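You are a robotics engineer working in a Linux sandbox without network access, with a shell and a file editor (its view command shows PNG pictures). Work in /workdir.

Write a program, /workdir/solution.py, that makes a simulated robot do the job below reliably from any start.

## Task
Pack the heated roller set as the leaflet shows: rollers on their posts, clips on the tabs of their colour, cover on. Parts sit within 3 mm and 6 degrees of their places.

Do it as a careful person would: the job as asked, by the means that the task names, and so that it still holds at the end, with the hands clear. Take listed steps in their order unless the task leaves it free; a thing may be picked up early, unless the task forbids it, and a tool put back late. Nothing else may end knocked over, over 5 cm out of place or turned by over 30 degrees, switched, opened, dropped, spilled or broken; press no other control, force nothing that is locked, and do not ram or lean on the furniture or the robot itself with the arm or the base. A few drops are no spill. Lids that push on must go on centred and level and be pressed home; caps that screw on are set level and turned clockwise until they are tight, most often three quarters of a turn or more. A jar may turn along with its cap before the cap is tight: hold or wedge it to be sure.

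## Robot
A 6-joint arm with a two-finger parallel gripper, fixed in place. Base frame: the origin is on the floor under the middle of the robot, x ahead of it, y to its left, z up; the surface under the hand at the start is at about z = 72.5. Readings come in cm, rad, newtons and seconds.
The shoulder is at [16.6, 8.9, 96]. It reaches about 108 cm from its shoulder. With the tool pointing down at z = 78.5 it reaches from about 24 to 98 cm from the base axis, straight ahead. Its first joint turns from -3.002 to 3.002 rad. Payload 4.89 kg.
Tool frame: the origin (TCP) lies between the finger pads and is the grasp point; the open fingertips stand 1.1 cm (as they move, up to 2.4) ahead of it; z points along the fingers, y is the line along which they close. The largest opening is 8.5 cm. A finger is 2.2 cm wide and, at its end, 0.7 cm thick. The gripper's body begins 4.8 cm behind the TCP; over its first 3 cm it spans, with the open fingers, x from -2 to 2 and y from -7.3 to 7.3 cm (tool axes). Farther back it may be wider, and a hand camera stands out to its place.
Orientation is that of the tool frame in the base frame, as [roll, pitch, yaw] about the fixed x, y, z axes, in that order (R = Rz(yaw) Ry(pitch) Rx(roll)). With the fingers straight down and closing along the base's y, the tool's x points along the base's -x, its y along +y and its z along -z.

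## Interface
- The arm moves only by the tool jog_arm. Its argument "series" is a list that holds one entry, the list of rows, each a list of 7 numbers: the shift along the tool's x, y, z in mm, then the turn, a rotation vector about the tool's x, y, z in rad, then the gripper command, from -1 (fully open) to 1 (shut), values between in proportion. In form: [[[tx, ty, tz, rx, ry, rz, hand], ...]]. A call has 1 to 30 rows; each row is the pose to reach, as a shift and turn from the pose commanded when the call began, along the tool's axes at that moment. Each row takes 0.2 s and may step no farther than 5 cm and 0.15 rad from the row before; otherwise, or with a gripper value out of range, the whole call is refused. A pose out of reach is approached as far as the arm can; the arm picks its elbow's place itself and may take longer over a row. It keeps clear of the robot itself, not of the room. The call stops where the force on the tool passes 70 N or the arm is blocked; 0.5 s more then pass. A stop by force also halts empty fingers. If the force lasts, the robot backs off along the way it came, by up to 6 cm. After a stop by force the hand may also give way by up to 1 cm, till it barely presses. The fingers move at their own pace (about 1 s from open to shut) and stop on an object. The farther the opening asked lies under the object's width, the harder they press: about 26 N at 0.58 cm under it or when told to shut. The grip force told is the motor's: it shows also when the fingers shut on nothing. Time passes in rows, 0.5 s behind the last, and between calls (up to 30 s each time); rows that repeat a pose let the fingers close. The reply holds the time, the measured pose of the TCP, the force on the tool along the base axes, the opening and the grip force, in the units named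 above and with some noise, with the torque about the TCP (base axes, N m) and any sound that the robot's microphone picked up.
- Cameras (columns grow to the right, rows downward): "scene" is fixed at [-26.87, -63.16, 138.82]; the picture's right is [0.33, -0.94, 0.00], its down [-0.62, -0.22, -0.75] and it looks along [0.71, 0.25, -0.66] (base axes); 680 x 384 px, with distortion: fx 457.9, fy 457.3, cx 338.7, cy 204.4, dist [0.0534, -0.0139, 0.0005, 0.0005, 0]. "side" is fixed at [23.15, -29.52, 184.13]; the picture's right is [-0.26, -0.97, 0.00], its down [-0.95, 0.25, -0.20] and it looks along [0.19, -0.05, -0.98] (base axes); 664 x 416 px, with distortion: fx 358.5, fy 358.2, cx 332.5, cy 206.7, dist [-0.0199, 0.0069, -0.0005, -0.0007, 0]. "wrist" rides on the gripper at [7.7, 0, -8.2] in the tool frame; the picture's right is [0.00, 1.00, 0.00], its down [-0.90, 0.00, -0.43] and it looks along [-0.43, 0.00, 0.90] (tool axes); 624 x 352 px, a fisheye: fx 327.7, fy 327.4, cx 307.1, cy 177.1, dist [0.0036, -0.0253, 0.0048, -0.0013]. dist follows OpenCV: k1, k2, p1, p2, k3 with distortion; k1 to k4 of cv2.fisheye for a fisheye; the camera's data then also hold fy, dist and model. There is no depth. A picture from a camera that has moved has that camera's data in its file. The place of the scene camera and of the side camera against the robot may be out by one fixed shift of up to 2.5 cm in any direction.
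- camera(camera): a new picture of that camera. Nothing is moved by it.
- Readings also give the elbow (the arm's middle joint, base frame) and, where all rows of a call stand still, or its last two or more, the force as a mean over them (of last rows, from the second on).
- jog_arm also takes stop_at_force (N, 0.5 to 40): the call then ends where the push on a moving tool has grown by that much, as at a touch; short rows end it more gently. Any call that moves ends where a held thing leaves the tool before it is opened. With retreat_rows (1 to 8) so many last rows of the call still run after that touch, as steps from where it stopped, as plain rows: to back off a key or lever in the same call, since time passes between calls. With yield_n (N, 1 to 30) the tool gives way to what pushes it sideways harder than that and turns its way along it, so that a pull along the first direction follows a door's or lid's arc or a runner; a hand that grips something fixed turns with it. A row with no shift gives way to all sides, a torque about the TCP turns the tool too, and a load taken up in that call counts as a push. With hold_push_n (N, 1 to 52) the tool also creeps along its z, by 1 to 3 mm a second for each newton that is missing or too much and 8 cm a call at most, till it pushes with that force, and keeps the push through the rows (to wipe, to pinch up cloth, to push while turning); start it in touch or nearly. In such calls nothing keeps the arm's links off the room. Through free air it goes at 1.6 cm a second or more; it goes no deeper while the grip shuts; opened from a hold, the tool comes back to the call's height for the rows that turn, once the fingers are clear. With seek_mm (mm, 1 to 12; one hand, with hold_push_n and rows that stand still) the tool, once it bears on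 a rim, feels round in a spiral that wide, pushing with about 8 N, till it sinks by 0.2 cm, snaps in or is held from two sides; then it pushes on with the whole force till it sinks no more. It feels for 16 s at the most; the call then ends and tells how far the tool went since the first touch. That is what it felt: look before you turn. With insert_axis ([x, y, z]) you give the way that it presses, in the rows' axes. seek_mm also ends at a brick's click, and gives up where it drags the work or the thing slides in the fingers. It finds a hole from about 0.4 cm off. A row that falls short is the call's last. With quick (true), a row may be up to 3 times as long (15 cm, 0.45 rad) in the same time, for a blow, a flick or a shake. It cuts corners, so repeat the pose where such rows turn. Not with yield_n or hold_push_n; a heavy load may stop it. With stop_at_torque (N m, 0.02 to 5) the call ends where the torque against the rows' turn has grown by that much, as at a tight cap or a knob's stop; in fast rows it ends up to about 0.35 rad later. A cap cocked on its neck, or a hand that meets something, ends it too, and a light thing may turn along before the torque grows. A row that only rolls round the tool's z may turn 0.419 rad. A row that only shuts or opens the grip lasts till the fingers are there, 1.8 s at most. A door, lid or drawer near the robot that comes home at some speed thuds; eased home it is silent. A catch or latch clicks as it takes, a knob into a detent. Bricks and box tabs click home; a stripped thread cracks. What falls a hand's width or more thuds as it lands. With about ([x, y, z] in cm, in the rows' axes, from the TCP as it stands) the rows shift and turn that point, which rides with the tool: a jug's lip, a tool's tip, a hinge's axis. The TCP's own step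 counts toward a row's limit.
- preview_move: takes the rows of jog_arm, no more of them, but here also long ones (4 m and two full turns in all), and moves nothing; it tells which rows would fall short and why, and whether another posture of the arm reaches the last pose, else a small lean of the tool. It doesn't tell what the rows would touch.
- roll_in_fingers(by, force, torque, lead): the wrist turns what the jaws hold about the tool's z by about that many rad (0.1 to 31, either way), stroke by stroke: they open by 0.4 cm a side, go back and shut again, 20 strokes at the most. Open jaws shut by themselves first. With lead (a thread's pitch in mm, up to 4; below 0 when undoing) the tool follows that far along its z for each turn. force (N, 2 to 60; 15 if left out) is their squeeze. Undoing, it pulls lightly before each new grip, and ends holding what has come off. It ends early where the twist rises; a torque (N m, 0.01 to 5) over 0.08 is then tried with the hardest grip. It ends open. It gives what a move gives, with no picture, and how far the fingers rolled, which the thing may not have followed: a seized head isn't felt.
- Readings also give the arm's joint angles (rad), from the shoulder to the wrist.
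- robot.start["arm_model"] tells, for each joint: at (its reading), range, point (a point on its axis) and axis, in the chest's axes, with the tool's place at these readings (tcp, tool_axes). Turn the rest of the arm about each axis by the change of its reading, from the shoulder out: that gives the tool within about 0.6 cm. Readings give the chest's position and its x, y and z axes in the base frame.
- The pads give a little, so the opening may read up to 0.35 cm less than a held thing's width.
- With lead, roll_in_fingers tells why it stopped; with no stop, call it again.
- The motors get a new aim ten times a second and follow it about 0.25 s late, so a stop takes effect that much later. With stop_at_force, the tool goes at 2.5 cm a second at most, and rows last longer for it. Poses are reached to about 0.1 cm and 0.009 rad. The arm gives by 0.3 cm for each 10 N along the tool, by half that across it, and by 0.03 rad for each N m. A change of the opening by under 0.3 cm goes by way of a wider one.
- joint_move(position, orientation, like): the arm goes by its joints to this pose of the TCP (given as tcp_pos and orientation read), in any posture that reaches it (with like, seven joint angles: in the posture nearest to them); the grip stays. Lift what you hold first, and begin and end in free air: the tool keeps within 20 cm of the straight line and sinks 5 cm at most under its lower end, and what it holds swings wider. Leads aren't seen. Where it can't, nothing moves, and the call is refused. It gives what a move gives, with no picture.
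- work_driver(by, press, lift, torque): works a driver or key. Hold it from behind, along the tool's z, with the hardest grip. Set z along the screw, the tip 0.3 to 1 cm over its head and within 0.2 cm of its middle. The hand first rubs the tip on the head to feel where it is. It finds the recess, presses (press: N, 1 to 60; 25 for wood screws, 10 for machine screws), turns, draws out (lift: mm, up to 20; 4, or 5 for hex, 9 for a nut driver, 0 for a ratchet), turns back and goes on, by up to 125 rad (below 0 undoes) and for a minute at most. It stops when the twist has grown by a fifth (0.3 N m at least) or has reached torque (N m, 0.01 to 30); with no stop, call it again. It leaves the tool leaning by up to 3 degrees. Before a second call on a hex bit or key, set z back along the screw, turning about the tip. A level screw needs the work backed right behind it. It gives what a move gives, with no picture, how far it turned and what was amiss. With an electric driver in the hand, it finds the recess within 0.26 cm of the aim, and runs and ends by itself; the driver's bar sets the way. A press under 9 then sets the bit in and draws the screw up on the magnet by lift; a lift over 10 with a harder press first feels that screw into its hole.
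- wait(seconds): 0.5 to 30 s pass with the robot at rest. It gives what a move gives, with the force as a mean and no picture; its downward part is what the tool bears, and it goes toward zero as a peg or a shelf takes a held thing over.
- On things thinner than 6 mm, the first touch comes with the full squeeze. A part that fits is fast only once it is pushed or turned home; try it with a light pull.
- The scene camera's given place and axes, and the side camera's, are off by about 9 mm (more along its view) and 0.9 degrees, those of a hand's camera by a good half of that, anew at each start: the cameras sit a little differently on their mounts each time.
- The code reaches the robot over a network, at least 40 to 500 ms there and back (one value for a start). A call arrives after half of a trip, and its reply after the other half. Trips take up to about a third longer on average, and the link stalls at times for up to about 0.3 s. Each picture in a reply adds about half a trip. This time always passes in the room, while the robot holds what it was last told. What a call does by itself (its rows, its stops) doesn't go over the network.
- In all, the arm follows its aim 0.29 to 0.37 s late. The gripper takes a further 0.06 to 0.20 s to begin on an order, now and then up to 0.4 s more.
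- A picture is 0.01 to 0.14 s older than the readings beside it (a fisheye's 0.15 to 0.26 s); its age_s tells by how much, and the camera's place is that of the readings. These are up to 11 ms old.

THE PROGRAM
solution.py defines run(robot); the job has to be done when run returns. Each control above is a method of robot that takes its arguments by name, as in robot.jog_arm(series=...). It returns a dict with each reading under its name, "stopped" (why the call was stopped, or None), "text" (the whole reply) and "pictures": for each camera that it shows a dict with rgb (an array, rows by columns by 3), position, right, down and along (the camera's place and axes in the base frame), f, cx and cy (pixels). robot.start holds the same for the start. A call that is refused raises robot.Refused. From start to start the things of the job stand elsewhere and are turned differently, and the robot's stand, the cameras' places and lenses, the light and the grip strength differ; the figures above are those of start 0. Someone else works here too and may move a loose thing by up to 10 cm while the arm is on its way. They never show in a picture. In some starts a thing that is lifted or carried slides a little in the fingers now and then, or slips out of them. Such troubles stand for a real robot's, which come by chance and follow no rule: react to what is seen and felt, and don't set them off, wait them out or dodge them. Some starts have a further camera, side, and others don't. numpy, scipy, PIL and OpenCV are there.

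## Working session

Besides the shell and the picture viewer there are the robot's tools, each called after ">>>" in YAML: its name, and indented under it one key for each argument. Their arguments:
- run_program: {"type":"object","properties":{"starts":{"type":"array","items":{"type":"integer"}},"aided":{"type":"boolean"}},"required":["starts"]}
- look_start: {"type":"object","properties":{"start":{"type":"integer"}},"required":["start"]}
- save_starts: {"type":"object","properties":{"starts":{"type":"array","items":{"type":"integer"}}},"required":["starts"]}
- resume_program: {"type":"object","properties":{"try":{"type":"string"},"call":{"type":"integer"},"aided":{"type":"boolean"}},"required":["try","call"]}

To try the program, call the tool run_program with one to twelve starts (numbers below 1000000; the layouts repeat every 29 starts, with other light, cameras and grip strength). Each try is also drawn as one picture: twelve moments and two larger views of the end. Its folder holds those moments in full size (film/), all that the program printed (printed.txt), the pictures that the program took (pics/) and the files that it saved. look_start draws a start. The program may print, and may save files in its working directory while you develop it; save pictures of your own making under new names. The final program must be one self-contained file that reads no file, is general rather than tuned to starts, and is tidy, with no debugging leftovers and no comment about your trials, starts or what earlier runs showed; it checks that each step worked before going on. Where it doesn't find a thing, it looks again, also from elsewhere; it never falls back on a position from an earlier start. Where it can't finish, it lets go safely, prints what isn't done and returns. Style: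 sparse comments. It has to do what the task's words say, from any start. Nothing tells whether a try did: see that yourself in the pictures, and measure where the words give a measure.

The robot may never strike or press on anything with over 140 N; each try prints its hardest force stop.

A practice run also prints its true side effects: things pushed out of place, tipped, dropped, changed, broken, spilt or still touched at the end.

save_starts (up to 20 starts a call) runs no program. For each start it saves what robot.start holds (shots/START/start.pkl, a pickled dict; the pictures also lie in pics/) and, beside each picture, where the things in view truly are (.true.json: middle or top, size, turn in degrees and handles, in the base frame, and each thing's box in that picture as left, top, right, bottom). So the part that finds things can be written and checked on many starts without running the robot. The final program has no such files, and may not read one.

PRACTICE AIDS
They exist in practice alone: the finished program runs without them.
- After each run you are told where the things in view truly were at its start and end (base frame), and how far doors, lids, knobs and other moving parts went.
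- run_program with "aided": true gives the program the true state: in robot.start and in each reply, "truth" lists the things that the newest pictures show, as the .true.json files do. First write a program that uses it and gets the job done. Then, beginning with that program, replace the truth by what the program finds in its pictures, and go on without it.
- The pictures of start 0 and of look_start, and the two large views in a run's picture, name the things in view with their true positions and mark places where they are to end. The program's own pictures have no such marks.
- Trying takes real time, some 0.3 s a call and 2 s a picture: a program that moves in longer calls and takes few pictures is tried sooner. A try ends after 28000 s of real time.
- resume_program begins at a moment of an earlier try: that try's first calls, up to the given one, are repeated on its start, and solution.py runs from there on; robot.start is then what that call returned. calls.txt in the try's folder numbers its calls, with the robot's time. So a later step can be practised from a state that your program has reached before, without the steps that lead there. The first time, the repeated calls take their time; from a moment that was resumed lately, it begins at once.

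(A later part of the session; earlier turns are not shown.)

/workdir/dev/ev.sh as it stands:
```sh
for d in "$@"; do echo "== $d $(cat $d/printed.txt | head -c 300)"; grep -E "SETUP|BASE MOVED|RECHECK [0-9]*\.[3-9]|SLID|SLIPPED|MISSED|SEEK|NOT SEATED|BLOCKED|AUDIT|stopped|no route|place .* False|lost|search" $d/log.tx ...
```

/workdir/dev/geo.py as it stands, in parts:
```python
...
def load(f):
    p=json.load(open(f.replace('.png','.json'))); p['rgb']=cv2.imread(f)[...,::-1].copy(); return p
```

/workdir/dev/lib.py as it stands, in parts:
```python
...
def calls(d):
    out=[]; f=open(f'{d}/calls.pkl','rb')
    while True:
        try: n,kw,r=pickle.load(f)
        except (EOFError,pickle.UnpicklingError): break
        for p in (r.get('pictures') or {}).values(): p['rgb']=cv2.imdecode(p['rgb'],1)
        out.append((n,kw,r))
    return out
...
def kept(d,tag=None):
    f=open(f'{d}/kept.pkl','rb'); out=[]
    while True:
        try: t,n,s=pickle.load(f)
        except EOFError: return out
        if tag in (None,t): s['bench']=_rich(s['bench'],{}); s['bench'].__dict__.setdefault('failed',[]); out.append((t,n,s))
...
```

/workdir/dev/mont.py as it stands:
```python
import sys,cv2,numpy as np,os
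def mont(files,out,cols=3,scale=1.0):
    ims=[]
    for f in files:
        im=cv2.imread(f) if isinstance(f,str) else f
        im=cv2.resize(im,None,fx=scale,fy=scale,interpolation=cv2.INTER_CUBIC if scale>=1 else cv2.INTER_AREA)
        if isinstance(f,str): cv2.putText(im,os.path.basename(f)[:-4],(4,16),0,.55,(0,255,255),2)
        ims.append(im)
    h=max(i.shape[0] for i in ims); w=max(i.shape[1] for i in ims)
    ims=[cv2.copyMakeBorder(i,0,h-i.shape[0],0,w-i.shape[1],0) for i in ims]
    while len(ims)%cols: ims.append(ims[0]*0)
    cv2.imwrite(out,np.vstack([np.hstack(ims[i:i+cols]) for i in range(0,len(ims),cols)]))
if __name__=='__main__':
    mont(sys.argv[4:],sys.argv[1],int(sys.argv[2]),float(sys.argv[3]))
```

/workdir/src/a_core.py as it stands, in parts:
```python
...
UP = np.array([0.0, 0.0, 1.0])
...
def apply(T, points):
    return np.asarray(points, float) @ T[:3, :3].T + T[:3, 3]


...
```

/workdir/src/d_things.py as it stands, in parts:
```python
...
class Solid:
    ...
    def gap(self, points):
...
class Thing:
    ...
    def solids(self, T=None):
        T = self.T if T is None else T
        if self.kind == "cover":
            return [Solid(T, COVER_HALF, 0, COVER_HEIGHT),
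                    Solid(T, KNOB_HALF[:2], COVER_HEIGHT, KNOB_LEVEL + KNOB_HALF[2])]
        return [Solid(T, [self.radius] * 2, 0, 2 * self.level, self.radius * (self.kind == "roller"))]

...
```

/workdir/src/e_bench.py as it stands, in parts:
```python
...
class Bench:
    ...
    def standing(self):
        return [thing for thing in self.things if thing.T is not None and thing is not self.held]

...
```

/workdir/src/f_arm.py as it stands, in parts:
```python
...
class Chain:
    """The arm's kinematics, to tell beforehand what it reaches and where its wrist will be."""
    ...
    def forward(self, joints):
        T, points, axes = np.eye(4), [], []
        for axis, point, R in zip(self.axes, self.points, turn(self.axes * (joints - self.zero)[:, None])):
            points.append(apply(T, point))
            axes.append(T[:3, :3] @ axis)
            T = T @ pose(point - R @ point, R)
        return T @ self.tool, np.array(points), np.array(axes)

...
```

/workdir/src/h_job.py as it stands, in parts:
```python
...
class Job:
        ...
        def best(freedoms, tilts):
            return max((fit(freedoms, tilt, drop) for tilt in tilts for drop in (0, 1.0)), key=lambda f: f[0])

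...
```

```bash
cd /workdir; sh dev/ev.sh runs/015_start77 runs/015_start12 runs/015_start13 runs/015_start14 runs/015_start16 | grep -v "^Not done" | cut -c1-150
```

```text
== runs/015_start77 Not done: a pink roller could not be seated.
 20   54  105 search ['a pink roller'] [60.45 -3.88 72.57]
 37  116  158   stopped: stopped in row 11: the held thing left the tool; the commanded pose is now the measured one ['heard: thud, thud']
 37  116  158 SLIPPED a purple clip [79.36 10.63 87.11] stopped in row 11: the held thing left the tool; the commanded pose is now the measured one
 37  116  158 search ['a purple clip'] [79.37 10.63 72.57]
 59  184  220 SETUP deck a purple clip [66.6  0.9 77.5] [-0.39  0.92  0.  ] in base [-7.73 -7.03  4.92]
 60  186  220 search ['a purple clip'] [ 56.29 -10.54  72.57]
 62  193  226 search ['a purple clip'] [ 56.29 -10.54  72.57]
 64  198  231 search ['a purple clip'] [60.45 -3.88 72.57]
 83  254  284 MISSED [ 0.04 -0.05 -0.02]
 85  255  287 lost a pink clip [92.78 33.36 72.57] 0.0
 89  268  304 place a pink clip False 2.6 [76.   14.14 75.74] [-0.63  0.23 -0.74]
115  352  409 place a purple clip False 16.8 [78.15 11.5  75.92] [ 0.  0. -1.]
130  395  464 place a purple clip False 7.0 [73.15 13.75 76.26] [ 0.7   0.25 -0.67]
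157  471  567 place a purple clip False 18.0 [75.13 14.3  75.63] [-0.  0. -1.]
173  518  626 place a purple clip False 6.6 [73.13 15.18 76.25] [ 0.7  -0.25 -0.67]
207  613  758 SETUP oncover a purple roller [97.31  9.91 82.15] [-0.42 -0.91  0.  ] in base [-35.82   8.3    9.57]
208  615  760 search ['a purple roller'] [ 67.57 -15.39  72.57]
210  621  767 search ['a purple roller'] [ 67.57 -15.39  72.57]
212  626  772 search ['a purple roller'] [60.45 -3.88 72.57]
214  631  777 search ['a purple roller'] [ 42.06 -22.26  72.57]
216  635  782 search ['a purple roller'] [78.84 14.5  72.57]
218  641  787 search ['a purple roller'] [ 25.08 -39.22  72.57]
220  648  793 search ['a purple roller'] [95.82 31.47 72.57]
225  669  814 MISSED [ 0.36 -0.14  0.37]
260  760  943 place a purple roller False 2.0 [78.38 16.   76.84] [-0.13 -0.73 -0.67]
283  840 1102 SEEK -0.0 [-0.1  -0.09] None
293  872 1144 SETUP cover a pink roller [88.67 13.16 73.9 ] [-0.85 -0.52 -0.  ] in base [-32.    -0.1    1.33]
294  873 1146 search ['a pink roller'] [ 70.03 -16.91  72.57]
296  880 1153 search ['a pink roller'] [ 70.03 -16.91  72.57]
298  886 1159 search ['a pink roller'] [60.45 -3.88 72.57]
300  891 1165 search ['a pink roller'] [ 42.06 -22.26  72.57]
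302  895 1170 search ['a pink roller'] [78.84 14.5  72.57]
333  985 1299   stopped: stopped in row 9: the arm was blocked (forearm on something outside); the commanded pose is now the measured one []
333  985 1299 MISSED [ 1.74 -0.05  1.51]
345 1027 1344 MISSED [-0.99 -0.26  0.62]
356 1066 1385 MISSED [0.74 0.13 0.74]
368 1108 1427 MISSED [-0.82 -0.18  0.61]
379 1145 1462   stopped: stopped in row 9: the arm was blocked (forearm on something outside); the commanded pose is now the measured one []
379 1145 1462 MISSED [ 1.9  -0.04  1.27]
391 1187 1501   stopped: stopped in row 9: the arm was blocked (forearm on something outside); the commanded pose is now the measured one []
391 1187 1501 MISSED [-2.    0.15  1.41]
403 1226 1535 place a pink roller False 17.6 [76.22 16.04 76.16] [ 0.27 -0.23 -0.93]
418 1267 1570 place a pink roller False 1.6 [76.58 14.46 78.12] [ 0.74  0.   -0.67]
== runs/015_start12 Not done: a pink clip could not be seated.
 49  137  192 SETUP others a pink clip [ 12.6  -71.84  73.71] [-0.68  0.73 -0.  ] in base [46.86 -3.83  1.11]
 50  138  193 search ['a pink clip'] [ 50.37 -27.25  72.6 ]
 52  144  199 search ['a pink clip'] [ 50.37 -27.25  72.6 ]
 54  149  203 search ['a pink clip'] [ 42.77 -35.74  72.6 ]
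 56  154  208 search ['a pink clip'] [ 24.4  -54.13  72.6 ]
 58  158  214 search ['a pink clip'] [ 61.15 -17.34  72.6 ]
 60  164  219 search ['a pink clip'] [  7.44 -71.11  72.6 ]
106  286  347 place a pink clip False 19.6 [ -1.21 -70.79  75.5 ] [ 0.44 -0.16 -0.88]
107  289  350 place a pink clip False 19.5 [  2.07 -70.79  75.5 ] [-0.44 -0.16 -0.88]
108  290  352 place a pink clip False 19.7 [  1.79 -70.79  75.5 ] [ 0.44 -0.16 -0.88]
124  329  402 MISSED [3.96 0.14 6.55]
202  444  598 place a pink clip False 17.8 [  0.18 -71.3   75.61] [ 0.08 -0.03 -1.  ]
218  486  652 place a pink clip False 17.5 [  0.52 -71.42  75.66] [-0.  0. -1.]
234  530  706 place a pink clip False 17.5 [  0.52 -71.42  75.64] [-0.  0. -1.]
250  572  763 place a pink clip False 17.5 [  0.41 -71.38  75.63] [-0.  0. -1.]
266  614  818 place a pink clip False 17.4 [  0.46 -71.4   75.74] [ 0. -0. -1.]
282  657  875 place a pink clip False 17.4 [  0.47 -71.4   75.75] [ 0. -0. -1.]
== runs/015_start13 Not done: the base was not found.
 49  127  177 SETUP deckup a teal clip [ 44.67 -33.29  78.06] [0. 0. 1.] in base [ 1.96 -3.35  5.51]
 50  129  179 search ['a teal clip'] [ 56.27 -27.07  72.55]
 94  237  287 place a teal clip False 2.3 [ 21.51 -73.74  76.47] [ 0. -0. -1.]
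119  292  372 SETUP no target deck
167  430  556 SETUP leaflet a pink roller [ 80.63 -32.72  73.89] [ 0.58  0.81 -0.  ] in base [-23.84  21.7    1.35]
168  432  558 search ['a pink roller'] [ 38.74 -32.42  72.55]
170  440  565 search ['a pink roller'] [ 38.74 -32.42  72.55]
172  444  572 search ['a pink roller'] [ 42.76 -28.62  72.55]
174  449  578 search ['a pink roller'] [ 24.4  -47.02  72.55]
176  453  584 search ['a pink roller'] [ 61.13 -10.22  72.55]
178  458  591 search ['a pink roller'] [  7.44 -64.01  72.55]
180  464  598 search ['a pink roller'] [78.08  6.77 72.55]
213  551  716 place a pink roller False 2.4 [ 28.99 -57.75  78.04] [ 0.7  -0.25 -0.67]
249  631  870 SETUP no target deck
276  708  982 SETUP askew the cover [ 43.92 -34.74  91.11] [-0.  0.  1.] in base [ 3.52 -2.85 18.56]
277  710  984 search ['the cover'] [ 48.6  -26.1   72.55]
== runs/015_start14 
 49  133  173 SETUP leaflet a purple clip [ 80.85 -47.6   73.66] [-0.97 -0.26  0.  ] in base [-13.52  22.32   1.19]
 50  135  174 search ['a purple clip'] [ 49.42 -34.98  72.46]
 52  142  179 search ['a purple clip'] [ 49.42 -34.98  72.46]
 97  251  295 place a purple clip False 1.4 [ 68.98 -16.16  75.88] [-0.57 -0.48 -0.67]
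127  317  376 no route
127  317  376 SETUP no travel
127  317  376 place a purple roller False 1.1 [ 38.97 -65.39  77.76] [-0.76  0.   -0.66]
180  444  599 SETUP deck a pink roller [ 55.81 -31.05  77.68] [-0.59  0.81  0.  ] in base [-7.54 -7.09  5.22]
181  446  602 search ['a pink roller'] [ 48.59 -36.9   72.46]
184  454  611 search ['a pink roller'] [ 48.59 -36.9   72.46]
216  535  741 place a pink roller False 1.0 [ 68.94 -16.19  78.3 ] [-0.57 -0.48 -0.67]
259  631  893 SETUP deckup a teal roller [ 57.59 -32.54  79.95] [-0.  0.  1.] in base [-7.75 -4.78  7.49]
260  632  895 search ['a teal roller'] [ 52.24 -28.81  72.46]
282  684  974 place a teal roller False 0.8 [ 67.53 -17.37  77.84] [ 0.  0. -1.]
305  733 1059 SETUP askew the cover [ 57.66 -44.18  90.83] [-0. -0.  1.] in base [ 0.44  3.5  18.37]
306  734 1061 search ['the cover'] [ 65.32 -34.36  72.46]
318  770 1107 place the cover False 4.1 [ 28.1  -71.06  82.82] [ 0.22 -0.19 -0.96]
== runs/015_start16 Not done: a purple clip could not be seated.
 20   52   99 search ['a teal clip'] [ 49.86 -35.75  72.61]
 51  149  201 SETUP deck a teal clip [ 54.76 -38.41  77.67] [-0.04  1.   -0.  ] in base [-1.58 -2.65  5.06]
 52  151  201 search ['a teal clip'] [ 54.58 -34.69  72.61]
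 94  265  326 place a teal clip False 7.5 [ 62.79 -18.04  76.28] [ 0.7   0.25 -0.67]
126  348  414 SETUP oncover a purple roller [ 90.85 -21.03  81.93] [-0.06  1.   -0.  ] in base [-39.38  10.59   9.32]
127  350  416 search ['a purple roller'] [ 60.96 -30.13  72.61]
129  356  425 search ['a purple roller'] [ 60.96 -30.13  72.61]
131  362  431 search ['a purple roller'] [ 49.86 -35.75  72.61]
133  367  437 search ['a purple roller'] [ 31.49 -54.15  72.61]
135  371  443 search ['a purple roller'] [ 68.24 -17.36  72.61]
137  376  449 search ['a purple roller'] [ 14.53 -71.13  72.61]
139  382  456 search ['a purple roller'] [85.2  -0.38 72.61]
172  472  586 place a purple roller False 1.5 [75.36 -9.38 78.02] [ 0.57  0.48 -0.67]
205  556  707 SETUP oncover a pink roller [ 89.26 -22.3   81.67] [-0.84 -0.54 -0.  ] in base [-37.36  10.36   9.06]
206  557  709 search ['a pink roller'] [ 50.05 -44.6   72.61]
208  564  716 search ['a pink roller'] [ 50.05 -44.6   72.61]
210  569  722 search ['a pink roller'] [ 49.86 -35.75  72.61]
212  574  728 search ['a pink roller'] [ 31.49 -54.15  72.61]
214  577  734 search ['a pink roller'] [ 68.24 -17.36  72.61]
216  582  742 search ['a pink roller'] [ 14.53 -71.13  72.61]
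218  589  749 search ['a pink roller'] [85.2  -0.38 72.61]
251  677  865 place a pink roller False 1.1 [ 74.96 -10.2   78.41] [-0.57 -0.48 -0.67]
274  733  964   stopped: stopped in row 3: it sank and bears again, or is held from two sides; the commanded pose is now the measured one []
274  733  964 SEEK -0.03 [-0.04 -0.01] stopped in row 3: it sank and bears again, or is held from two sides; the commanded pose is now the measured on
287  756 1025 SETUP no target deck
314  834 1138 SETUP askew the cover [ 57.74 -44.7   91.12] [-0. -0.  1.] in base [ 0.76  3.89 18.51]
315  835 1141 search ['the cover'] [ 61.87 -33.16  72.61]
317  840 1147 search ['the cover'] [ 61.87 -33.16  72.61]
330  877 1194 place the cover False 3.0 [ 31.1  -71.25  83.04] [ 0.25 -0.09 -0.97]
339  898 1224 AUDIT a purple clip
343  903 1232 AUDIT a pink clip
367  984 1341 place a purple clip False 1.2 [ 31.52 -50.4   77.34] [-0.  0. -1.]
376 1005 1368 place a purple clip False 0.4 [ 31.54 -50.44  76.06] [-0.  0. -1.]
385 1025 1387 place a purple clip False 0.4 [ 31.53 -50.42  76.07] [-0.  0. -1.]
394 1044 1407 place a purple clip False 0.4 [ 31.51 -50.38  76.12] [ 0. -0. -1.]
403 1065 1428 place a purple clip False 0.4 [ 31.55 -50.45  76.1 ] [-0.  0. -1.]
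412 1085 1449 place a purple clip False 0.4 [ 31.52 -50.4   76.24] [-0.  0. -1.]
427 1129 1494 place a pink clip False 1.4 [ 68.04 -20.6   77.34] [-0.  0. -1.]
436 1150 1517 place a pink clip False 0.0 [ 67.54 -20.41  76.09] [ 0. -0. -1.]
445 1169 1534 place a pink clip False 0.0 [ 67.49 -20.4   76.14] [-0.  0. -1.]
454 1187 1549 place a pink clip False 0.0 [ 67.48 -20.39  75.99] [ 0. -0. -1.]
463 1206 1563 place a pink clip False 0.0 [ 67.55 -20.42  76.18] [-0.  0. -1.]
472 1225 1580 place a pink clip False 0.0 [ 67.57 -20.42  76.11] [ 0. -0. -1.]
481 1246 1595 place a purple clip False 0.4 [ 31.49 -50.35  76.11] [ 0. -0. -1.]
```

```bash
cd /workdir; sh dev/ev.sh runs/015_start78 runs/015_start18 runs/015_start22 runs/015_start24 runs/015_start27 | grep -vE "^Not done| search " | cut -c1-150
```

```text
== runs/015_start78 
 20   53  100 lost a teal roller [ 46.44 -80.93  72.59] 0.49
 49  147  201 SETUP others a pink clip [ 20.55 -80.72  73.88] [-0.58  0.82 -0.  ] in base [42.52 -6.87  1.29]
 60  180  229 MISSED [ 0.04 -0.01  2.5 ]
 87  264  321 MISSED [-0.11 -0.03  2.47]
108  318  375 MISSED [-1.17  0.07  3.13]
120  357  427 place a pink clip False 4.4 [ 65.45 -33.2   75.96] [-0.37  0.64 -0.67]
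123  368  442 place a pink clip False 2.0 [ 64.82 -33.43  75.96] [-0.13  0.73 -0.67]
127  375  456 place a pink clip False 2.3 [ 62.99 -32.76  75.96] [ 0.57  0.48 -0.67]
146  424  524 lost a teal clip [ 72.04 -45.07  72.59] 0.18
149  433  533 lost the cover [ 86.46 -25.16  72.59] 0.0
180  534  669 SETUP others a purple roller [ 23.07 -86.79  75.02] [ 0.96  0.28 -0.01] in base [45.03 -0.79  2.43]
232  674  852 place a purple roller False 2.2 [ 27.17 -76.03  78.72] [ 0.53 -0.19 -0.83]
265  762  982 SETUP base a pink roller [ 36.15 -56.59  74.01] [-0.98 -0.21  0.01] in base [ 14.43 -12.9    1.42]
299  843 1098 place a pink roller False 1.6 [ 36.02 -70.51  78.13] [-0.74  0.   -0.67]
300  845 1101   stopped: stopped in row 8: the held thing left the tool; the commanded pose is now the measured one []
300  845 1101 SLIPPED a pink roller [ 34.15 -58.55  87.23] stopped in row 8: the held thing left the tool; the commanded pose is now the measured one
312  881 1144 place a pink roller False 1.9 [ 32.96 -70.51  78.03] [ 0.74  0.   -0.67]
355  991 1316 SETUP edge a teal roller [ 57.01 -25.94  73.92] [-0.  1.  0.] in base [-21.99 -19.83   1.33]
379 1053 1388 place a teal roller False 2.3 [ 29.68 -66.86  78.35] [ 0.7  -0.25 -0.67]
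400 1102 1442   stopped: stopped in row 10: the held thing left the tool; the commanded pose is now the measured one []
400 1102 1442 SETUP no travel
400 1102 1442 SLIPPED the cover [ 81.61 -35.59  95.62] stopped in row 10: the held thing left the tool; the commanded pose is now the measured one
== runs/015_start18 Not done: a purple clip could not be seated.
 20   51   91 lost a teal roller [ 51.26 -74.56  72.62] 0.6
 22   68  115 lost a teal clip [ 51.15 -75.13  72.62] 0.49
 49  131  188 SETUP no grasp
107  280  335 SETUP base a purple roller [ 60.12 -25.77  74.89] [-0.87 -0.5   0.  ] in base [ -9.28 -12.76   2.27]
141  380  455 place a purple roller False 17.2 [ 38.34 -52.91  75.27] [ 0. -0. -1.]
156  419  511 place a purple roller False 0.3 [ 39.48 -53.35  77.5 ] [-0.74  0.   -0.67]
190  515  651 SETUP deck a pink roller [ 58.83 -35.59  77.96] [-0.57  0.82 -0.  ] in base [-1.42 -6.73  5.34]
224  613  797 place a pink roller False 1.2 [ 38.83 -54.71  78.75] [-0.1   0.55 -0.83]
267  725  970 SETUP leaflet a teal roller [ 67.85 -69.55  73.75] [-0.94 -0.33  0.  ] in base [16.25 23.64  1.13]
292  799 1069   stopped: stopped in row 3: it sank and bears again, or is held from two sides; the commanded pose is now the measured one []
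292  799 1069 SEEK 0.01 [-0.05  0.05] stopped in row 3: it sank and bears again, or is held from two sides; the commanded pose is now the measured one
305  830 1109 place a teal roller False 1.1 [ 46.45 -59.35  78.4 ] [-0.75  0.   -0.67]
327  884 1197 SETUP askew the cover [ 66.88 -42.55  91.11] [ 0. -0.  1.] in base [-2.18  3.88 18.49]
340  921 1242 place the cover False 3.6 [ 38.09 -71.17  83.03] [ 0.26 -0.09 -0.96]
349  941 1273 AUDIT a purple clip
365  980 1324 place a purple clip False 1.2 [ 38.59 -50.34  77.13] [-0.  0. -1.]
374 1000 1351 place a purple clip False 0.4 [ 38.6  -50.37  76.07] [ 0. -0. -1.]
383 1019 1374 place a purple clip False 0.4 [ 38.53 -50.24  76.23] [ 0. -0. -1.]
392 1038 1392 place a purple clip False 0.4 [ 38.56 -50.29  76.08] [-0.  0. -1.]
401 1057 1411 place a purple clip False 0.4 [ 38.63 -50.41  76.18] [-0.  0. -1.]
410 1076 1430 place a purple clip False 0.4 [ 38.58 -50.32  76.24] [-0.  0. -1.]
419 1094 1446 place a purple clip False 0.4 [ 38.57 -50.31  76.22] [-0.  0. -1.]
== runs/015_start22 
 20   54   95 lost a teal roller [ 48.34 -73.    72.59] 0.4
 41  120  195 SETUP no target others
 99  313  372 SETUP base a purple roller [ 42.27 -52.75  74.43] [-0.84 -0.55 -0.01] in base [17.36 -6.33  1.84]
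134  410  506 place a purple roller False 0.9 [ 29.13 -65.26  77.72] [-0.1  -0.55 -0.83]
154  462  580   stopped: stopped in row 8: the held thing left the tool; the commanded pose is now the measured one []
154  462  580 SLIPPED a pink roller [ 31.77 -74.85  87.59] stopped in row 8: the held thing left the tool; the commanded pose is now the measured one
173  510  652 SETUP deckup a pink roller [ 48.2  -45.57  79.31] [ 0. -0.  1.] in base [ 8.09 -7.2   6.72]
210  616  803 place a pink roller False 1.1 [ 29.04 -62.93  79.24] [-0.  0. -1.]
211  620  809   stopped: stopped in row 13: the held thing left the tool; the commanded pose is now the measured one ['heard: thud']
211  620  809 SLIPPED a pink roller [ 29.02 -62.87  87.41] stopped in row 13: the held thing left the tool; the commanded pose is now the measured one
223  658  860 place a pink roller False 6.7 [ 28.27 -64.64  76.3 ] [ 0.37 -0.64 -0.67]
265  766 1035 SETUP deck a teal roller [ 64.07 -34.17  80.19] [0.39 0.92 0.  ] in base [-11.19  -4.02   7.6 ]
288  832 1130 place a teal roller False 1.6 [ 39.44 -59.35  78.12] [ 0.7  -0.25 -0.67]
311  890 1223 SETUP askew the cover [ 61.23 -46.78  91.06] [-0.    0.01  1.  ] in base [-0.26  2.88 18.47]
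324  927 1274 place the cover False 4.1 [ 34.62 -74.78  83.06] [ 0.27 -0.1  -0.96]
== runs/015_start24 Not done: a purple clip could not be seated.
 20   51   89 lost a pink roller [ 57.49 -20.59  72.54] 0.48
 48  141  190 SETUP deck a pink clip [ 48.77 -43.77  77.82] [-0.81  0.59 -0.  ] in base [ 6.45 -3.07  5.29]
 65  195  243 place a purple clip False 3.9 [88.09  4.33 75.77] [ 0.29 -0.49 -0.82]
 91  286  351 place a pink clip False 18.6 [ 19.48 -77.37  76.08] [ 0. -0. -1.]
100  315  382 place a teal clip False 4.5 [ 46.49 -71.36  77.17] [-0. -0. -1.]
125  385  480 place a pink clip False 6.3 [ 18.05 -76.16  76.25] [ 0.57 -0.48 -0.67]
158  474  605 SETUP edge a purple roller [80.54 10.77 75.36] [-0.79 -0.62  0.  ] in base [-54.61 -19.09   2.82]
200  580  746 place a purple roller False 5.6 [88.03  7.43 77.44] [ 0.37 -0.64 -0.67]
233  662  856 SETUP deckup a pink roller [ 55.62 -39.36  79.89] [ 0.01 -0.    1.  ] in base [-1.51 -1.33  7.35]
247  698  913 SLID
251  707  928 place a pink roller False 2.0 [ 31.2  -50.37  78.07] [ 0.08  0.   -1.  ]
291  806 1080 place a pink roller False 2.0 [ 31.43 -50.37  77.93] [ 0.  0. -1.]
334  911 1239 SETUP leaflet a teal roller [ 73.42 -52.56  73.91] [0.53 0.85 0.  ] in base [-4.74 20.59  1.37]
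357  972 1318 place a teal roller False 1.6 [ 38.68 -58.71  78.34] [ 0.7  -0.25 -0.67]
381 1031 1390 SETUP askew the cover [ 58.97 -43.11  91.07] [-0. -0.  1.] in base [-1.23  3.69 18.53]
398 1084 1445 MISSED [-0.85 -1.05  1.27]
411 1122 1482 MISSED [0.88 0.92 1.27]
423 1153 1518 place the cover False 3.2 [ 31.27 -71.    82.87] [ 0.11 -0.18 -0.98]
432 1173 1537 AUDIT a purple clip
442 1194 1561 BLOCKED a purple clip ['a purple clip', 'a purple roller', 'a pink clip', 'a pink roller', 'a pink clip', 'a purple roller']
454 1252 1616 place a purple clip False 1.1 [ 31.22 -49.91  77.25] [-0.  0. -1.]
463 1275 1637 place a purple clip False 0.3 [ 31.47 -50.34  76.01] [-0.  0. -1.]
472 1296 1656 place a purple clip False 0.3 [ 31.48 -50.36  76.01] [ 0. -0. -1.]
481 1317 1674 place a purple clip False 0.3 [ 31.47 -50.35  76.03] [ 0. -0. -1.]
490 1338 1690 place a purple clip False 0.3 [ 31.51 -50.4   76.06] [ 0. -0. -1.]
499 1359 1708 place a purple clip False 0.3 [ 31.5  -50.4   76.05] [ 0. -0. -1.]
508 1380 1725 place a purple clip False 0.3 [ 31.51 -50.42  75.97] [ 0. -0. -1.]
519 1406 1751 BLOCKED a purple clip ['a purple roller', 'a pink clip', 'a pink roller', 'a pink clip', 'a purple roller']
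523 1434 1779 place a purple roller False 1.4 [ 70.48 -20.38  77.85] [ 0.  0. -1.]
538 1480 1818 place a purple clip False 2.1 [73.44 -8.37 76.04] [-0.  0. -1.]
== runs/015_start27 Not done: a pink clip could not be seated.
 50  156  195 SETUP no travel
 50  156  196 place a teal clip False 4.9 [  5.43 -72.42  76.07] [ 0.71 -0.26 -0.66]
 51  158  199 place a teal clip False 5.0 [ 20.56 -69.97  76.07] [-0.75  0.   -0.66]
119  336  374 SETUP base a purple roller [ 44.8  -40.33  74.46] [ 0.01  1.   -0.  ] in base [ -3.18 -13.29   1.92]
153  432  491 place a purple roller False 2.7 [ 60.   -28.32  78.13] [ 0.53  0.19 -0.83]
185  522  625 SETUP base a pink roller [ 48.67 -37.68  74.28] [0.48 0.88 0.01] in base [ -7.8  -12.42   1.74]
219  628  780 place a pink roller False 16.8 [ 27.58 -63.67  74.87] [ 0. -0. -1.]
234  670  826 place a pink roller False 0.3 [ 26.51 -63.45  78.04] [ 0.7  -0.25 -0.67]
276  789 1012 SETUP oncover a teal roller [ 91.6  -24.95  81.4 ] [-0.54 -0.84  0.  ] in base [-47.14   8.95   8.86]
317  920 1185 place a teal roller False 2.2 [ 60.61 -26.07  77.19] [ 0.13 -0.73 -0.67]
340  982 1274 SETUP askew the cover [ 50.26 -49.04  91.06] [-0.  0.  1.] in base [-0.89 -3.27 18.52]
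353 1021 1321 place the cover False 4.7 [ 81.95 -27.97  83.07] [-0.02 -0.01 -1.  ]
362 1045 1349 AUDIT a pink clip
364 1048 1354 AUDIT a teal clip
366 1051 1358 AUDIT a teal clip
390 1162 1495 place a teal clip False 0.5 [ 30.92 -63.93  77.23] [-0.  0. -1.]
399 1190 1525 place a teal clip False 0.0 [ 30.93 -63.94  76.1 ] [-0.  0. -1.]
408 1217 1551 place a teal clip False 0.0 [ 30.92 -63.92  75.95] [-0.  0. -1.]
417 1244 1575 place a teal clip False 0.0 [ 30.88 -63.86  76.03] [-0.  0. -1.]
426 1271 1600 place a teal clip False 0.0 [ 30.99 -64.05  76.08] [ 0. -0. -1.]
443 1328 1653 place a pink clip False 1.0 [ 22.   -70.06  77.26] [-0.  0. -1.]
452 1353 1674 place a pink clip False 0.0 [ 21.95 -69.98  76.18] [ 0. -0. -1.]
461 1377 1695 place a pink clip False 0.0 [ 21.92 -69.93  76.03] [-0.  0. -1.]
470 1400 1713 place a pink clip False 0.0 [ 21.92 -69.94  76.06] [ 0. -0. -1.]
479 1424 1731 place a pink clip False 0.0 [ 22.   -70.07  76.03] [ 0. -0. -1.]
488 1448 1751 place a pink clip False 0.0 [ 21.9  -69.89  75.98] [-0.  0. -1.]
497 1473 1771 place a teal clip False 0.0 [ 30.97 -64.02  76.  ] [-0.  0. -1.]
506 1498 1790 place a teal clip False 0.0 [ 30.97 -64.01  76.11] [-0.  0. -1.]
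515 1522 1810 place a pink clip False 0.0 [ 21.94 -69.96  75.89] [ 0. -0. -1.]
530 1568 1849 place a teal clip False 2.2 [ 36.91 -72.91  77.21] [-0.  0. -1.]
539 1589 1865 place a teal clip False 1.6 [ 36.99 -73.05  76.06] [-0.  0. -1.]
548 1610 1881 place a teal clip False 1.6 [ 36.87 -72.84  75.97] [ 0. -0. -1.]
557 1631 1896 place a teal clip False 1.6 [ 36.91 -72.91  76.09] [ 0. -0. -1.]
566 1652 1912 place a teal clip False 1.6 [ 36.95 -72.98  76.07] [ 0. -0. -1.]
575 1674 1928 place a teal clip False 1.6 [ 36.95 -72.98  75.99] [ 0. -0. -1.]
```

```bash
cd /workdir; awk '$1>=320 && $1<=425' runs/015_start77/log.txt | grep -v orient | cut -c1-150; cat > dev/q11.py <<'E'
from lib import *
d='/workdir/runs/015_start77'
C=calls(d); ch=Chain(C[0][2]); K=kept(d,'approach')
for i in (333,345,356,379):
    r=C[i][2]; print(r['text'].split('\n')[-1][:200], r['contact_force'])
    q=np.array(r['joint angles'])[[0,1,3,4,5,6]]; T,P,A=ch.forward(q); print(i,q,T[:3,3],T[:3,2]); print(P[2:])
    B=[k for k in K if k[1]<i][-1][2]['bench']
    corners=[*P[2:5],apply(T,-24.2*UP)]
    for a,b in zip(corners,corners[1:]):
        L=np.linspace(a,b,20); print('  ',[(k,round(s.gap(L).min(),1)) for k,s in enumerate(B.solids()) if s.gap(L).min()<9], round(L[:,2].min()-B.table,1))
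print(B.leaflet.corners(), B.things[-1].solids()[0].corners(), B.outline)
E
cd dev; python3 q11.py
```

```text
320  942 1239 grip a pink roller 0.984 0.984 [ 0.    0.   -0.01] [0. 0. 0.]
321  948 1250 lower 0.02 [ 0.03 -0.12] True [-1.4, 0.4, -0.1] 2.85
324  952 1257 base [0.15 0.01] 0.15 [ 1 17 23 30]
324  952 1257 sits a pink roller True True 1.0 [0.05 0.09] 0.0
330  968 1280 examine a pink roller 0.979 [91.2  14.87 74.02] [-0.86 -0.51  0.  ] 3
332  979 1291 examine a pink roller 0.988 [91.19 14.88 74.02] [-0.86 -0.52  0.  ] 4
332  979 1291 grasp a pink roller 6.4 [86.47 12.04 75.58] [ 0.57  0.35 -0.74] 4.3
333  985 1299   stopped: stopped in row 9: the arm was blocked (forearm on something outside); the commanded pose is now the measured one []
333  985 1299 MISSED [ 1.74 -0.05  1.51]
341 1004 1324 examine a pink roller 0.978 [91.15 14.97 74.02] [-0.84 -0.54  0.  ] 3
344 1022 1339 examine a pink roller 0.989 [91.16 14.94 74.02] [-0.85 -0.53  0.  ] 4
344 1022 1339 grasp a pink roller 7.3 [86.5  12.02 75.58] [ 0.57  0.35 -0.74] 4.3
345 1027 1344 MISSED [-0.99 -0.26  0.62]
353 1046 1371 examine a pink roller 0.977 [91.18 14.93 74.02] [-0.85 -0.52  0.  ] 3
355 1061 1380 examine a pink roller 0.987 [91.18 14.92 74.02] [-0.85 -0.52  0.  ] 4
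355 1061 1380 grasp a pink roller 14.4 [86.47 12.06 75.58] [ 0.57  0.35 -0.74] 4.3
356 1066 1385 MISSED [0.74 0.13 0.74]
364 1085 1410 examine a pink roller 0.982 [91.19 14.92 74.02] [-0.85 -0.52  0.  ] 3
367 1103 1422 examine a pink roller 0.993 [91.19 14.92 74.02] [-0.85 -0.52  0.  ] 4
367 1103 1423 grasp a pink roller 15.3 [86.49 12.06 75.58] [ 0.57  0.35 -0.74] 4.3
368 1108 1427 MISSED [-0.82 -0.18  0.61]
376 1127 1449 examine a pink roller 0.982 [91.19 14.95 74.02] [-0.85 -0.52  0.  ] 3
378 1138 1457 examine a pink roller 0.991 [91.18 14.95 74.02] [-0.85 -0.53  0.  ] 4
378 1138 1457 grasp a pink roller 16.9 [87.82 12.88 75.55] [ 0.57  0.35 -0.74] 3.6
379 1145 1462   stopped: stopped in row 9: the arm was blocked (forearm on something outside); the commanded pose is now the measured one []
379 1145 1462 MISSED [ 1.9  -0.04  1.27]
387 1164 1483 examine a pink roller 0.981 [91.2  14.96 74.02] [-0.85 -0.52  0.  ] 3
390 1181 1496 examine a pink roller 0.988 [91.2  14.96 74.02] [-0.85 -0.52  0.  ] 4
390 1181 1497 grasp a pink roller 17.6 [87.84 12.9  75.55] [ 0.57  0.35 -0.74] 3.6
391 1187 1501   stopped: stopped in row 9: the arm was blocked (forearm on something outside); the commanded pose is now the measured one []
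391 1187 1501 MISSED [-2.    0.15  1.41]
399 1207 1524 examine a pink roller 0.98 [91.17 14.96 74.02] [-0.85 -0.53  0.  ] 3
401 1219 1531 examine a pink roller 0.991 [91.17 14.96 74.02] [-0.85 -0.53  0.  ] 4
401 1219 1532 grasp a pink roller 24.4 [86.53 12.08 76.18] [ 0.3   0.19 -0.93] 3.6
403 1226 1535 closed 2.87 [ 0.   -0.12 -0.02]
403 1226 1535 place a pink roller False 17.6 [76.22 16.04 76.16] [ 0.27 -0.23 -0.93]
405 1235 1544 lower 0.05 [0.12 0.06] True [-0.5, -1.2, 1.3] 2.87
414 1253 1562 examine a pink roller 0.987 [80.45 12.44 74.02] [-0.74  0.67  0.  ] 3
416 1260 1566 examine a pink roller 0.998 [80.44 12.45 74.02] [-0.74  0.67  0.  ] 4
416 1260 1567 grasp a pink roller 6.6 [76.34 16.13 75.58] [ 0.5  -0.45 -0.74] 4.3
418 1267 1570 closed 2.86 [ 0.06 -0.12  0.01]
418 1267 1570 place a pink roller False 1.6 [76.58 14.46 78.12] [ 0.74  0.   -0.67]
421 1281 1582 lower -0.05 [-0.1  -0.12] True [0.5, -0.4, 1.2] 2.86
stopped in row 9: the arm was blocked (forearm on something outside); the commanded pose is now the measured one [0.1, -0.5, 1.1]
333 [-0.14  0.93  1.58  3.13  1.13 -0.54] [86.65 12.3  77.77] [ 0.58  0.34 -0.74]
[[ 39.83  -4.14 121.43]
 [ 62.67  -7.43  89.74]
 [ 64.48   5.15  89.74]
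 [ 78.36   7.43  88.22]]
   [(22, np.float64(7.7))] 17.2
   [(22, np.float64(7.7)), (23, np.float64(8.8))] 17.2
   [] 17.2
stops so far: 1 [0.3, -0.1, -1.1]
345 [-0.15  0.96  1.56  3.14  1.12  2.58] [87.03 11.96 76.61] [ 0.58  0.35 -0.74]
[[ 40.47  -4.48 120.51]
 [ 63.03  -7.89  88.63]
 [ 64.93   4.68  88.63]
 [ 78.8    6.97  87.06]]
   [(8, np.float64(8.2)), (21, np.float64(8.0)), (22, np.float64(6.5)), (23, np.float64(8.0))] 16.1
   [(8, np.float64(8.1)), (9, np.float64(8.0)), (21, np.float64(8.0)), (22, np.float64(6.5)), (23, np.float64(7.7))] 16.1
   [] 16.1
stops so far: 1 [-0.2, 0.8, -0.5]
356 [-0.15  0.95  1.57  3.15  1.13 -0.56] [86.71 12.05 76.4 ] [ 0.58  0.35 -0.74]
[[ 40.45  -4.4  120.54]
 [ 62.74  -7.73  88.46]
 [ 64.61   4.84  88.46]
 [ 78.48   7.12  86.87]]
   [(8, np.float64(7.9)), (21, np.float64(7.9)), (22, np.float64(6.4)), (23, np.float64(8.0))] 15.9
   [(8, np.float64(7.9)), (9, np.float64(7.9)), (21, np.float64(7.9)), (22, np.float64(6.4)), (23, np.float64(7.7))] 15.9
   [] 15.9
stopped in row 9: the arm was blocked (forearm on something outside); the commanded pose is now the measured one [0.7, -0.4, 0.8]
379 [-0.13  0.95  1.52  3.1   1.14 -0.55] [88.31 13.22 77.75] [ 0.58  0.35 -0.74]
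[[ 40.54  -3.68 120.54]
 [ 64.64  -6.76  89.77]
 [ 66.24   5.85  89.77]
 [ 80.09   8.29  88.23]]
   [(22, np.float64(7.7)), (23, np.float64(8.1))] 17.2
   [(22, np.float64(7.7)), (23, np.float64(8.0))] 17.2
   [] 17.2
[[ 85.88 -19.08  72.57]
 [ 97.68 -29.7  100.07]
 [100.67 -32.39  72.57]
 [100.67 -32.39 100.07]
 [ 56.84 -51.33  72.57]
 [ 68.64 -61.95 100.07]
 [ 71.63 -64.65  72.57]
 [ 71.63 -64.65 100.07]] [[105.47 -11.95  72.57]
 [105.47 -11.95  80.27]
 [ 87.36  -7.73  72.57]
 [ 87.36  -7.73  80.27]
 [111.51  13.96  72.57]
 [111.51  13.96  80.27]
 [ 93.39  18.18  72.57]
 [ 93.39  18.18  80.27]] [[  2.11 -39.54]
 [ 51.61 -89.04]
 [147.11   6.46]
 [ 97.61  55.96]]
```

View /workdir/runs/015_start77/film.png

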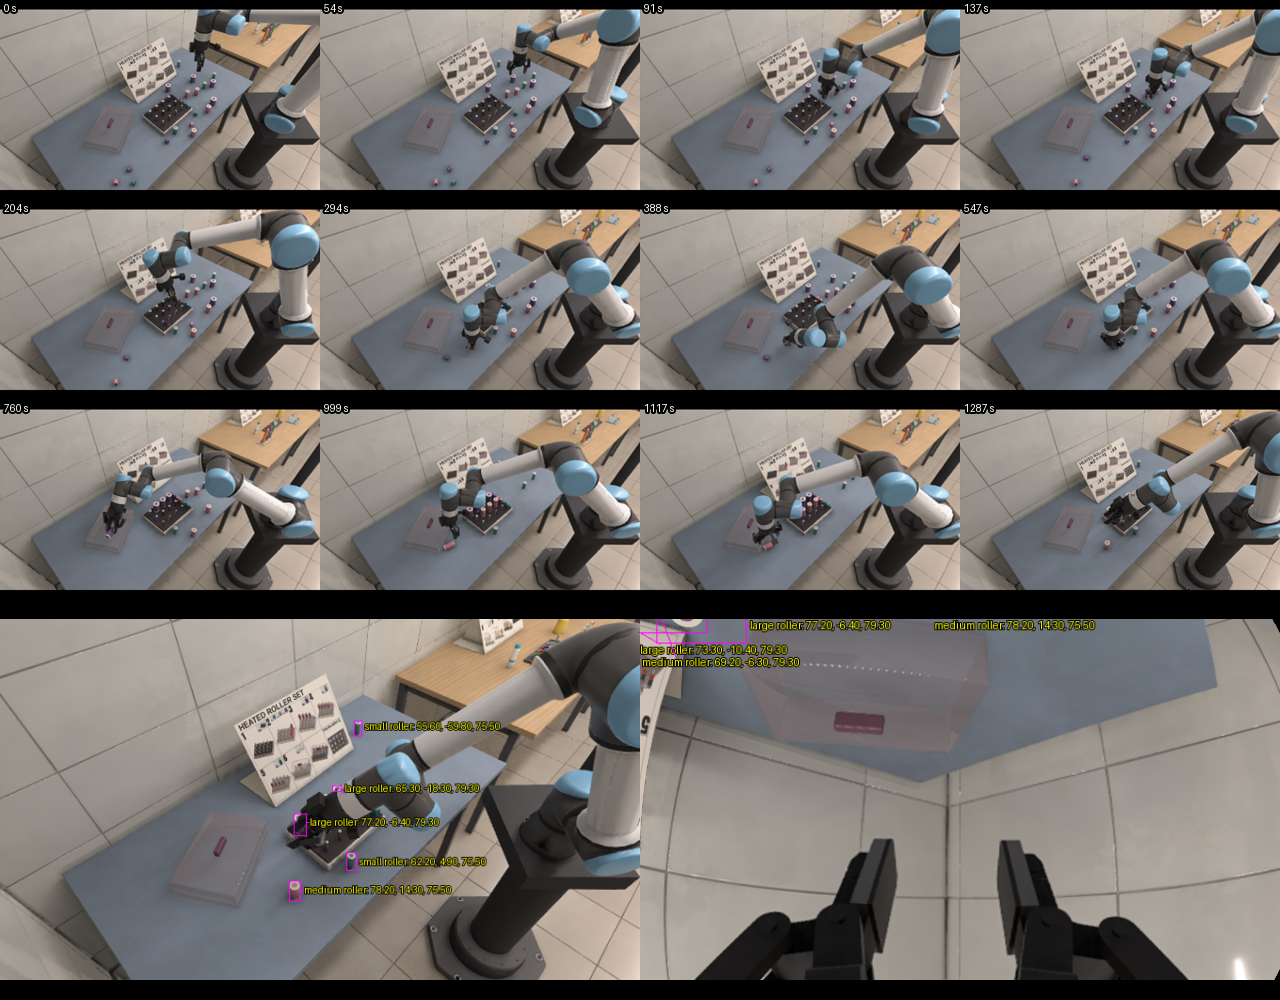

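```bash
cd /workdir/dev; cat > q12.py <<'E'
from lib import *
for d in sorted(glob.glob('/workdir/runs/01[1-5]_*')):
    f=open(d+'/calls.pkl','rb'); K=kept(d); i=0; best={}
    if not K: continue
    while True:
        try: n,kw,r=pickle.load(f)
        except Exception: break
        if n=='start': ch=Chain(r)
        if 'joint angles' in r and i>20:
            B=([k for k in K if k[1]<=i] or K[:1])[-1][2]['bench']
            q=np.array(r['joint angles'])[[0,1,3,4,5,6]]; T,P,A=ch.forward(q)
            pts=np.vstack([P[3:5],apply(T,-24.2*UP)])
            for name,S in (('leaf',[B.leaflet]),('wall',B.walls),('things',[t.solids()[0] for t in B.standing() if not t.lost and t.T[2,3]<90])):
                g=np.min([s.gap(pts) for s in S],axis=0); best[name]=min(best.get(name,(99,)),(round(float(g.min()),1),int(g.argmin()),i))
        i+=1
    if min(v[0] for v in best.values())<9.5: print(d[-12:],best)
E
python3 q12.py; cd ..;  awk '$1>=60 && $1<=260' runs/015_start12/log.txt | grep -v orient | cut -c1-150
```

```text
/011_start40 {'leaf': (17.6, 2, 258), 'wall': (9.0, 0, 65), 'things': (15.6, 0, 86)}
/012_start53 {'leaf': (16.0, 2, 71), 'wall': (8.5, 2, 65), 'things': (15.7, 0, 67)}
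/014_start77 {'leaf': (10.6, 2, 275), 'wall': (12.4, 0, 239), 'things': (9.2, 0, 145)}
/015_start12 {'leaf': (9.8, 2, 45), 'wall': (7.9, 2, 122), 'things': (12.2, 2, 45)}
/015_start13 {'leaf': (16.6, 0, 212), 'wall': (8.1, 2, 182), 'things': (14.4, 2, 212)}
/015_start14 {'leaf': (14.7, 2, 129), 'wall': (19.6, 0, 235), 'things': (8.9, 0, 48)}
/015_start16 {'leaf': (19.3, 2, 234), 'wall': (9.2, 0, 217), 'things': (12.9, 0, 50)}
/015_start18 {'leaf': (18.0, 2, 206), 'wall': (9.0, 0, 279), 'things': (11.9, 2, 158)}
/015_start22 {'leaf': (12.9, 2, 183), 'wall': (15.7, 2, 64), 'things': (8.8, 1, 95)}
/015_start24 {'leaf': (16.4, 2, 334), 'wall': (7.4, 2, 62), 'things': (9.0, 0, 333)}
/015_start77 {'leaf': (19.1, 2, 259), 'wall': (10.2, 0, 219), 'things': (6.4, 0, 356)}
 60  164  219 search ['a pink clip'] [  7.44 -71.11  72.6 ]
 62  170  226 blob a pink clip 0.92 [ 13.82 -73.22  73.5 ] [-0.67  0.74  0.  ]
 62  170  226 found a pink clip [ 13.82 -73.22  73.5 ] [-0.67  0.74  0.  ]
 64  179  234 examine a purple clip 1.015 [ 61.95 -20.87  72.6 ] [0. 0. 1.] 1
 64  179  234 grasp a purple clip 0.4 [ 61.95 -20.87  76.1 ] [ 0.  0. -1.] 3.2
 66  185  239 closed 1.79 [0.1  0.19 0.07]
 66  185  239 place a purple clip True 1.6 [ 45.96 -54.19  79.97] [-0.  0. -1.]
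 68  190  245 grip a purple clip 0.967 0.979 [ 0.    0.   -0.13] [0. 0. 0.]
 69  194  248 lower 0.02 [ 0.   -0.09] True [0.1, 0.1, 0.4] 1.79
 70  195  249 centred [-0.    0.09] [-0.    0.08] [0.5, -0.9, 1.0]
 73  198  253 base [0.01 0.02] 0.03 [11 55 14  0]
 73  198  253 sits a purple clip True False 1.0 [-0.01 -0.1 ] -0.1
 75  204  259 examine a purple clip 1.015 [ 66.   -10.54  72.6 ] [0. 0. 1.] 1
 75  204  259 grasp a purple clip 0.5 [ 66.   -10.54  76.1 ] [ 0.  0. -1.] 3.2
 77  209  263 closed 1.78 [-0.03 -0.    0.03]
 77  209  263 place a purple clip True 2.6 [ 43.83 -52.07  79.93] [-0.  0. -1.]
 79  214  270 grip a purple clip 0.971 0.973 [-0.   -0.   -0.06] [0. 0. 0.]
 80  220  275 lower 0.03 [0.06 0.1 ] False [-1.0, 1.3, 7.0] 1.78
 81  221  277 centred [-0.06 -0.1 ] [-0.1  -0.02] [-1.1, 2.2, 8.9]
 84  225  282 base [ 0.03 -0.01] 0.06 [17 54 19  0]
 84  225  282 sits a purple clip True False 1.0 [0.07 0.05] 0.1
 86  230  289 examine a pink clip 0.997 [ 41.9  -27.85  72.6 ] [0. 0. 1.] 1
 86  230  291 grasp a pink clip 5.5 [ 41.05 -27.46  77.13] [ 0.33 -0.15 -0.93] 3.2
 88  236  295 closed 1.8 [-0.02  0.21 -0.06]
 88  236  295 place a pink clip True 1.7 [ 41.15 -49.4   80.87] [ 0.25 -0.25 -0.93]
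 90  240  301 grip a pink clip 0.917 0.917 [ 0.    0.   -0.02] [0. 0. 0.]
 91  244  305 lower -0.0 [-0.02 -0.02] True [0.7, 0.5, 1.0] 1.8
 94  248  309 base [ 0.02 -0.05] 0.07 [10 28  5  0]
 94  248  309 sits a pink clip False False 0.0 [0.89 0.39] 2.4
 96  252  312 sits a pink clip True False 1.0 [ 0.11 -0.03] -0.8
102  266  332 examine a pink clip 0.973 [ 13.78 -73.18  73.5 ] [-0.68  0.74  0.  ] 3
104  280  342 examine a pink clip 0.982 [ 13.79 -73.2   73.5 ] [-0.68  0.74  0.  ] 4
104  280  343 grasp a pink clip 25.6 [ 11.52 -70.72  75.56] [ 0.32 -0.35 -0.88] 2.5
106  286  347 closed 1.78 [-0.1   0.03 -0.02]
106  286  347 place a pink clip False 19.6 [ -1.21 -70.79  75.5 ] [ 0.44 -0.16 -0.88]
107  289  350 place a pink clip False 19.5 [  2.07 -70.79  75.5 ] [-0.44 -0.16 -0.88]
108  290  352 place a pink clip False 19.7 [  1.79 -70.79  75.5 ] [ 0.44 -0.16 -0.88]
110  292  356 grip a pink clip 0.987 0.991 [ 0.07 -0.    0.  ] [0. 0. 0.]
111  297  360 lower 0.01 [0.1  0.02] True [0.1, 0.4, 0.8] 1.78
121  318  391 examine a pink clip 0.968 [  5.1  -71.96  73.5 ] [-0.94  0.34  0.  ] 3
123  327  400 examine a pink clip 0.977 [  5.09 -71.96  73.5 ] [-0.94  0.34  0.  ] 4
123  327  400 grasp a pink clip 7.6 [  1.86 -70.8   75.44] [ 0.63 -0.23 -0.74] 3.2
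124  329  402 MISSED [3.96 0.14 6.55]
198  430  584 examine a pink clip 0.961 [  5.07 -71.93  73.45] [-0.95  0.31  0.09] 2
200  438  593 examine a pink clip 0.983 [  5.08 -71.9   73.45] [-0.95  0.3   0.09] 3
200  438  593 grasp a pink clip 16.7 [  3.38 -71.67  75.79] [ 0.04  0.12 -0.99] 3.2
202  444  598 closed 1.87 [-0.07 -0.05 -0.08]
202  444  598 place a pink clip False 17.8 [  0.18 -71.3   75.61] [ 0.08 -0.03 -1.  ]
204  451  606 lower 0.29 [ 0.02 -0.12] True [0.5, -1.0, -0.6] 1.87
214  471  638 examine a pink clip 0.967 [  2.12 -72.03  73.5 ] [-0.94  0.33  0.  ] 3
216  480  646 examine a pink clip 0.971 [  2.15 -72.05  73.5 ] [-0.94  0.33  0.  ] 4
216  480  646 grasp a pink clip 16.6 [  0.54 -71.48  75.7 ] [ 0.  0. -1.] 3.2
218  486  651 closed 1.79 [ 0.09 -0.04 -0.04]
218  486  652 place a pink clip False 17.5 [  0.52 -71.42  75.66] [-0.  0. -1.]
220  494  660 lower 0.01 [-0.01  0.03] True [0.5, -0.5, 0.5] 1.79
230  514  690 examine a pink clip 0.97 [  1.96 -71.92  73.5 ] [-0.94  0.34  0.  ] 3
232  523  700 examine a pink clip 0.975 [  1.97 -71.92  73.5 ] [-0.94  0.34  0.  ] 4
232  523  701 grasp a pink clip 16.6 [  0.38 -71.35  75.7 ] [ 0.  0. -1.] 3.2
234  530  706 closed 1.8 [ 0.1   0.11 -0.06]
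234  530  706 place a pink clip False 17.5 [  0.52 -71.42  75.64] [-0.  0. -1.]
236  537  715 lower 0.05 [-0.12 -0.01] True [0.3, 0.4, 0.7] 1.8
246  557  751 examine a pink clip 0.968 [  1.92 -71.95  73.5 ] [-0.94  0.33  0.  ] 3
248  566  759 examine a pink clip 0.972 [  1.94 -71.96  73.5 ] [-0.94  0.34  0.  ] 4
248  566  759 grasp a pink clip 16.6 [  0.34 -71.39  75.7 ] [ 0.  0. -1.] 3.2
250  572  763 closed 1.78 [-0.02  0.05 -0.07]
250  572  763 place a pink clip False 17.5 [  0.41 -71.38  75.63] [-0.  0. -1.]
252  579  774 lower -0.01 [-0.04  0.  ] True [-0.3, -0.5, 0.9] 1.78
```

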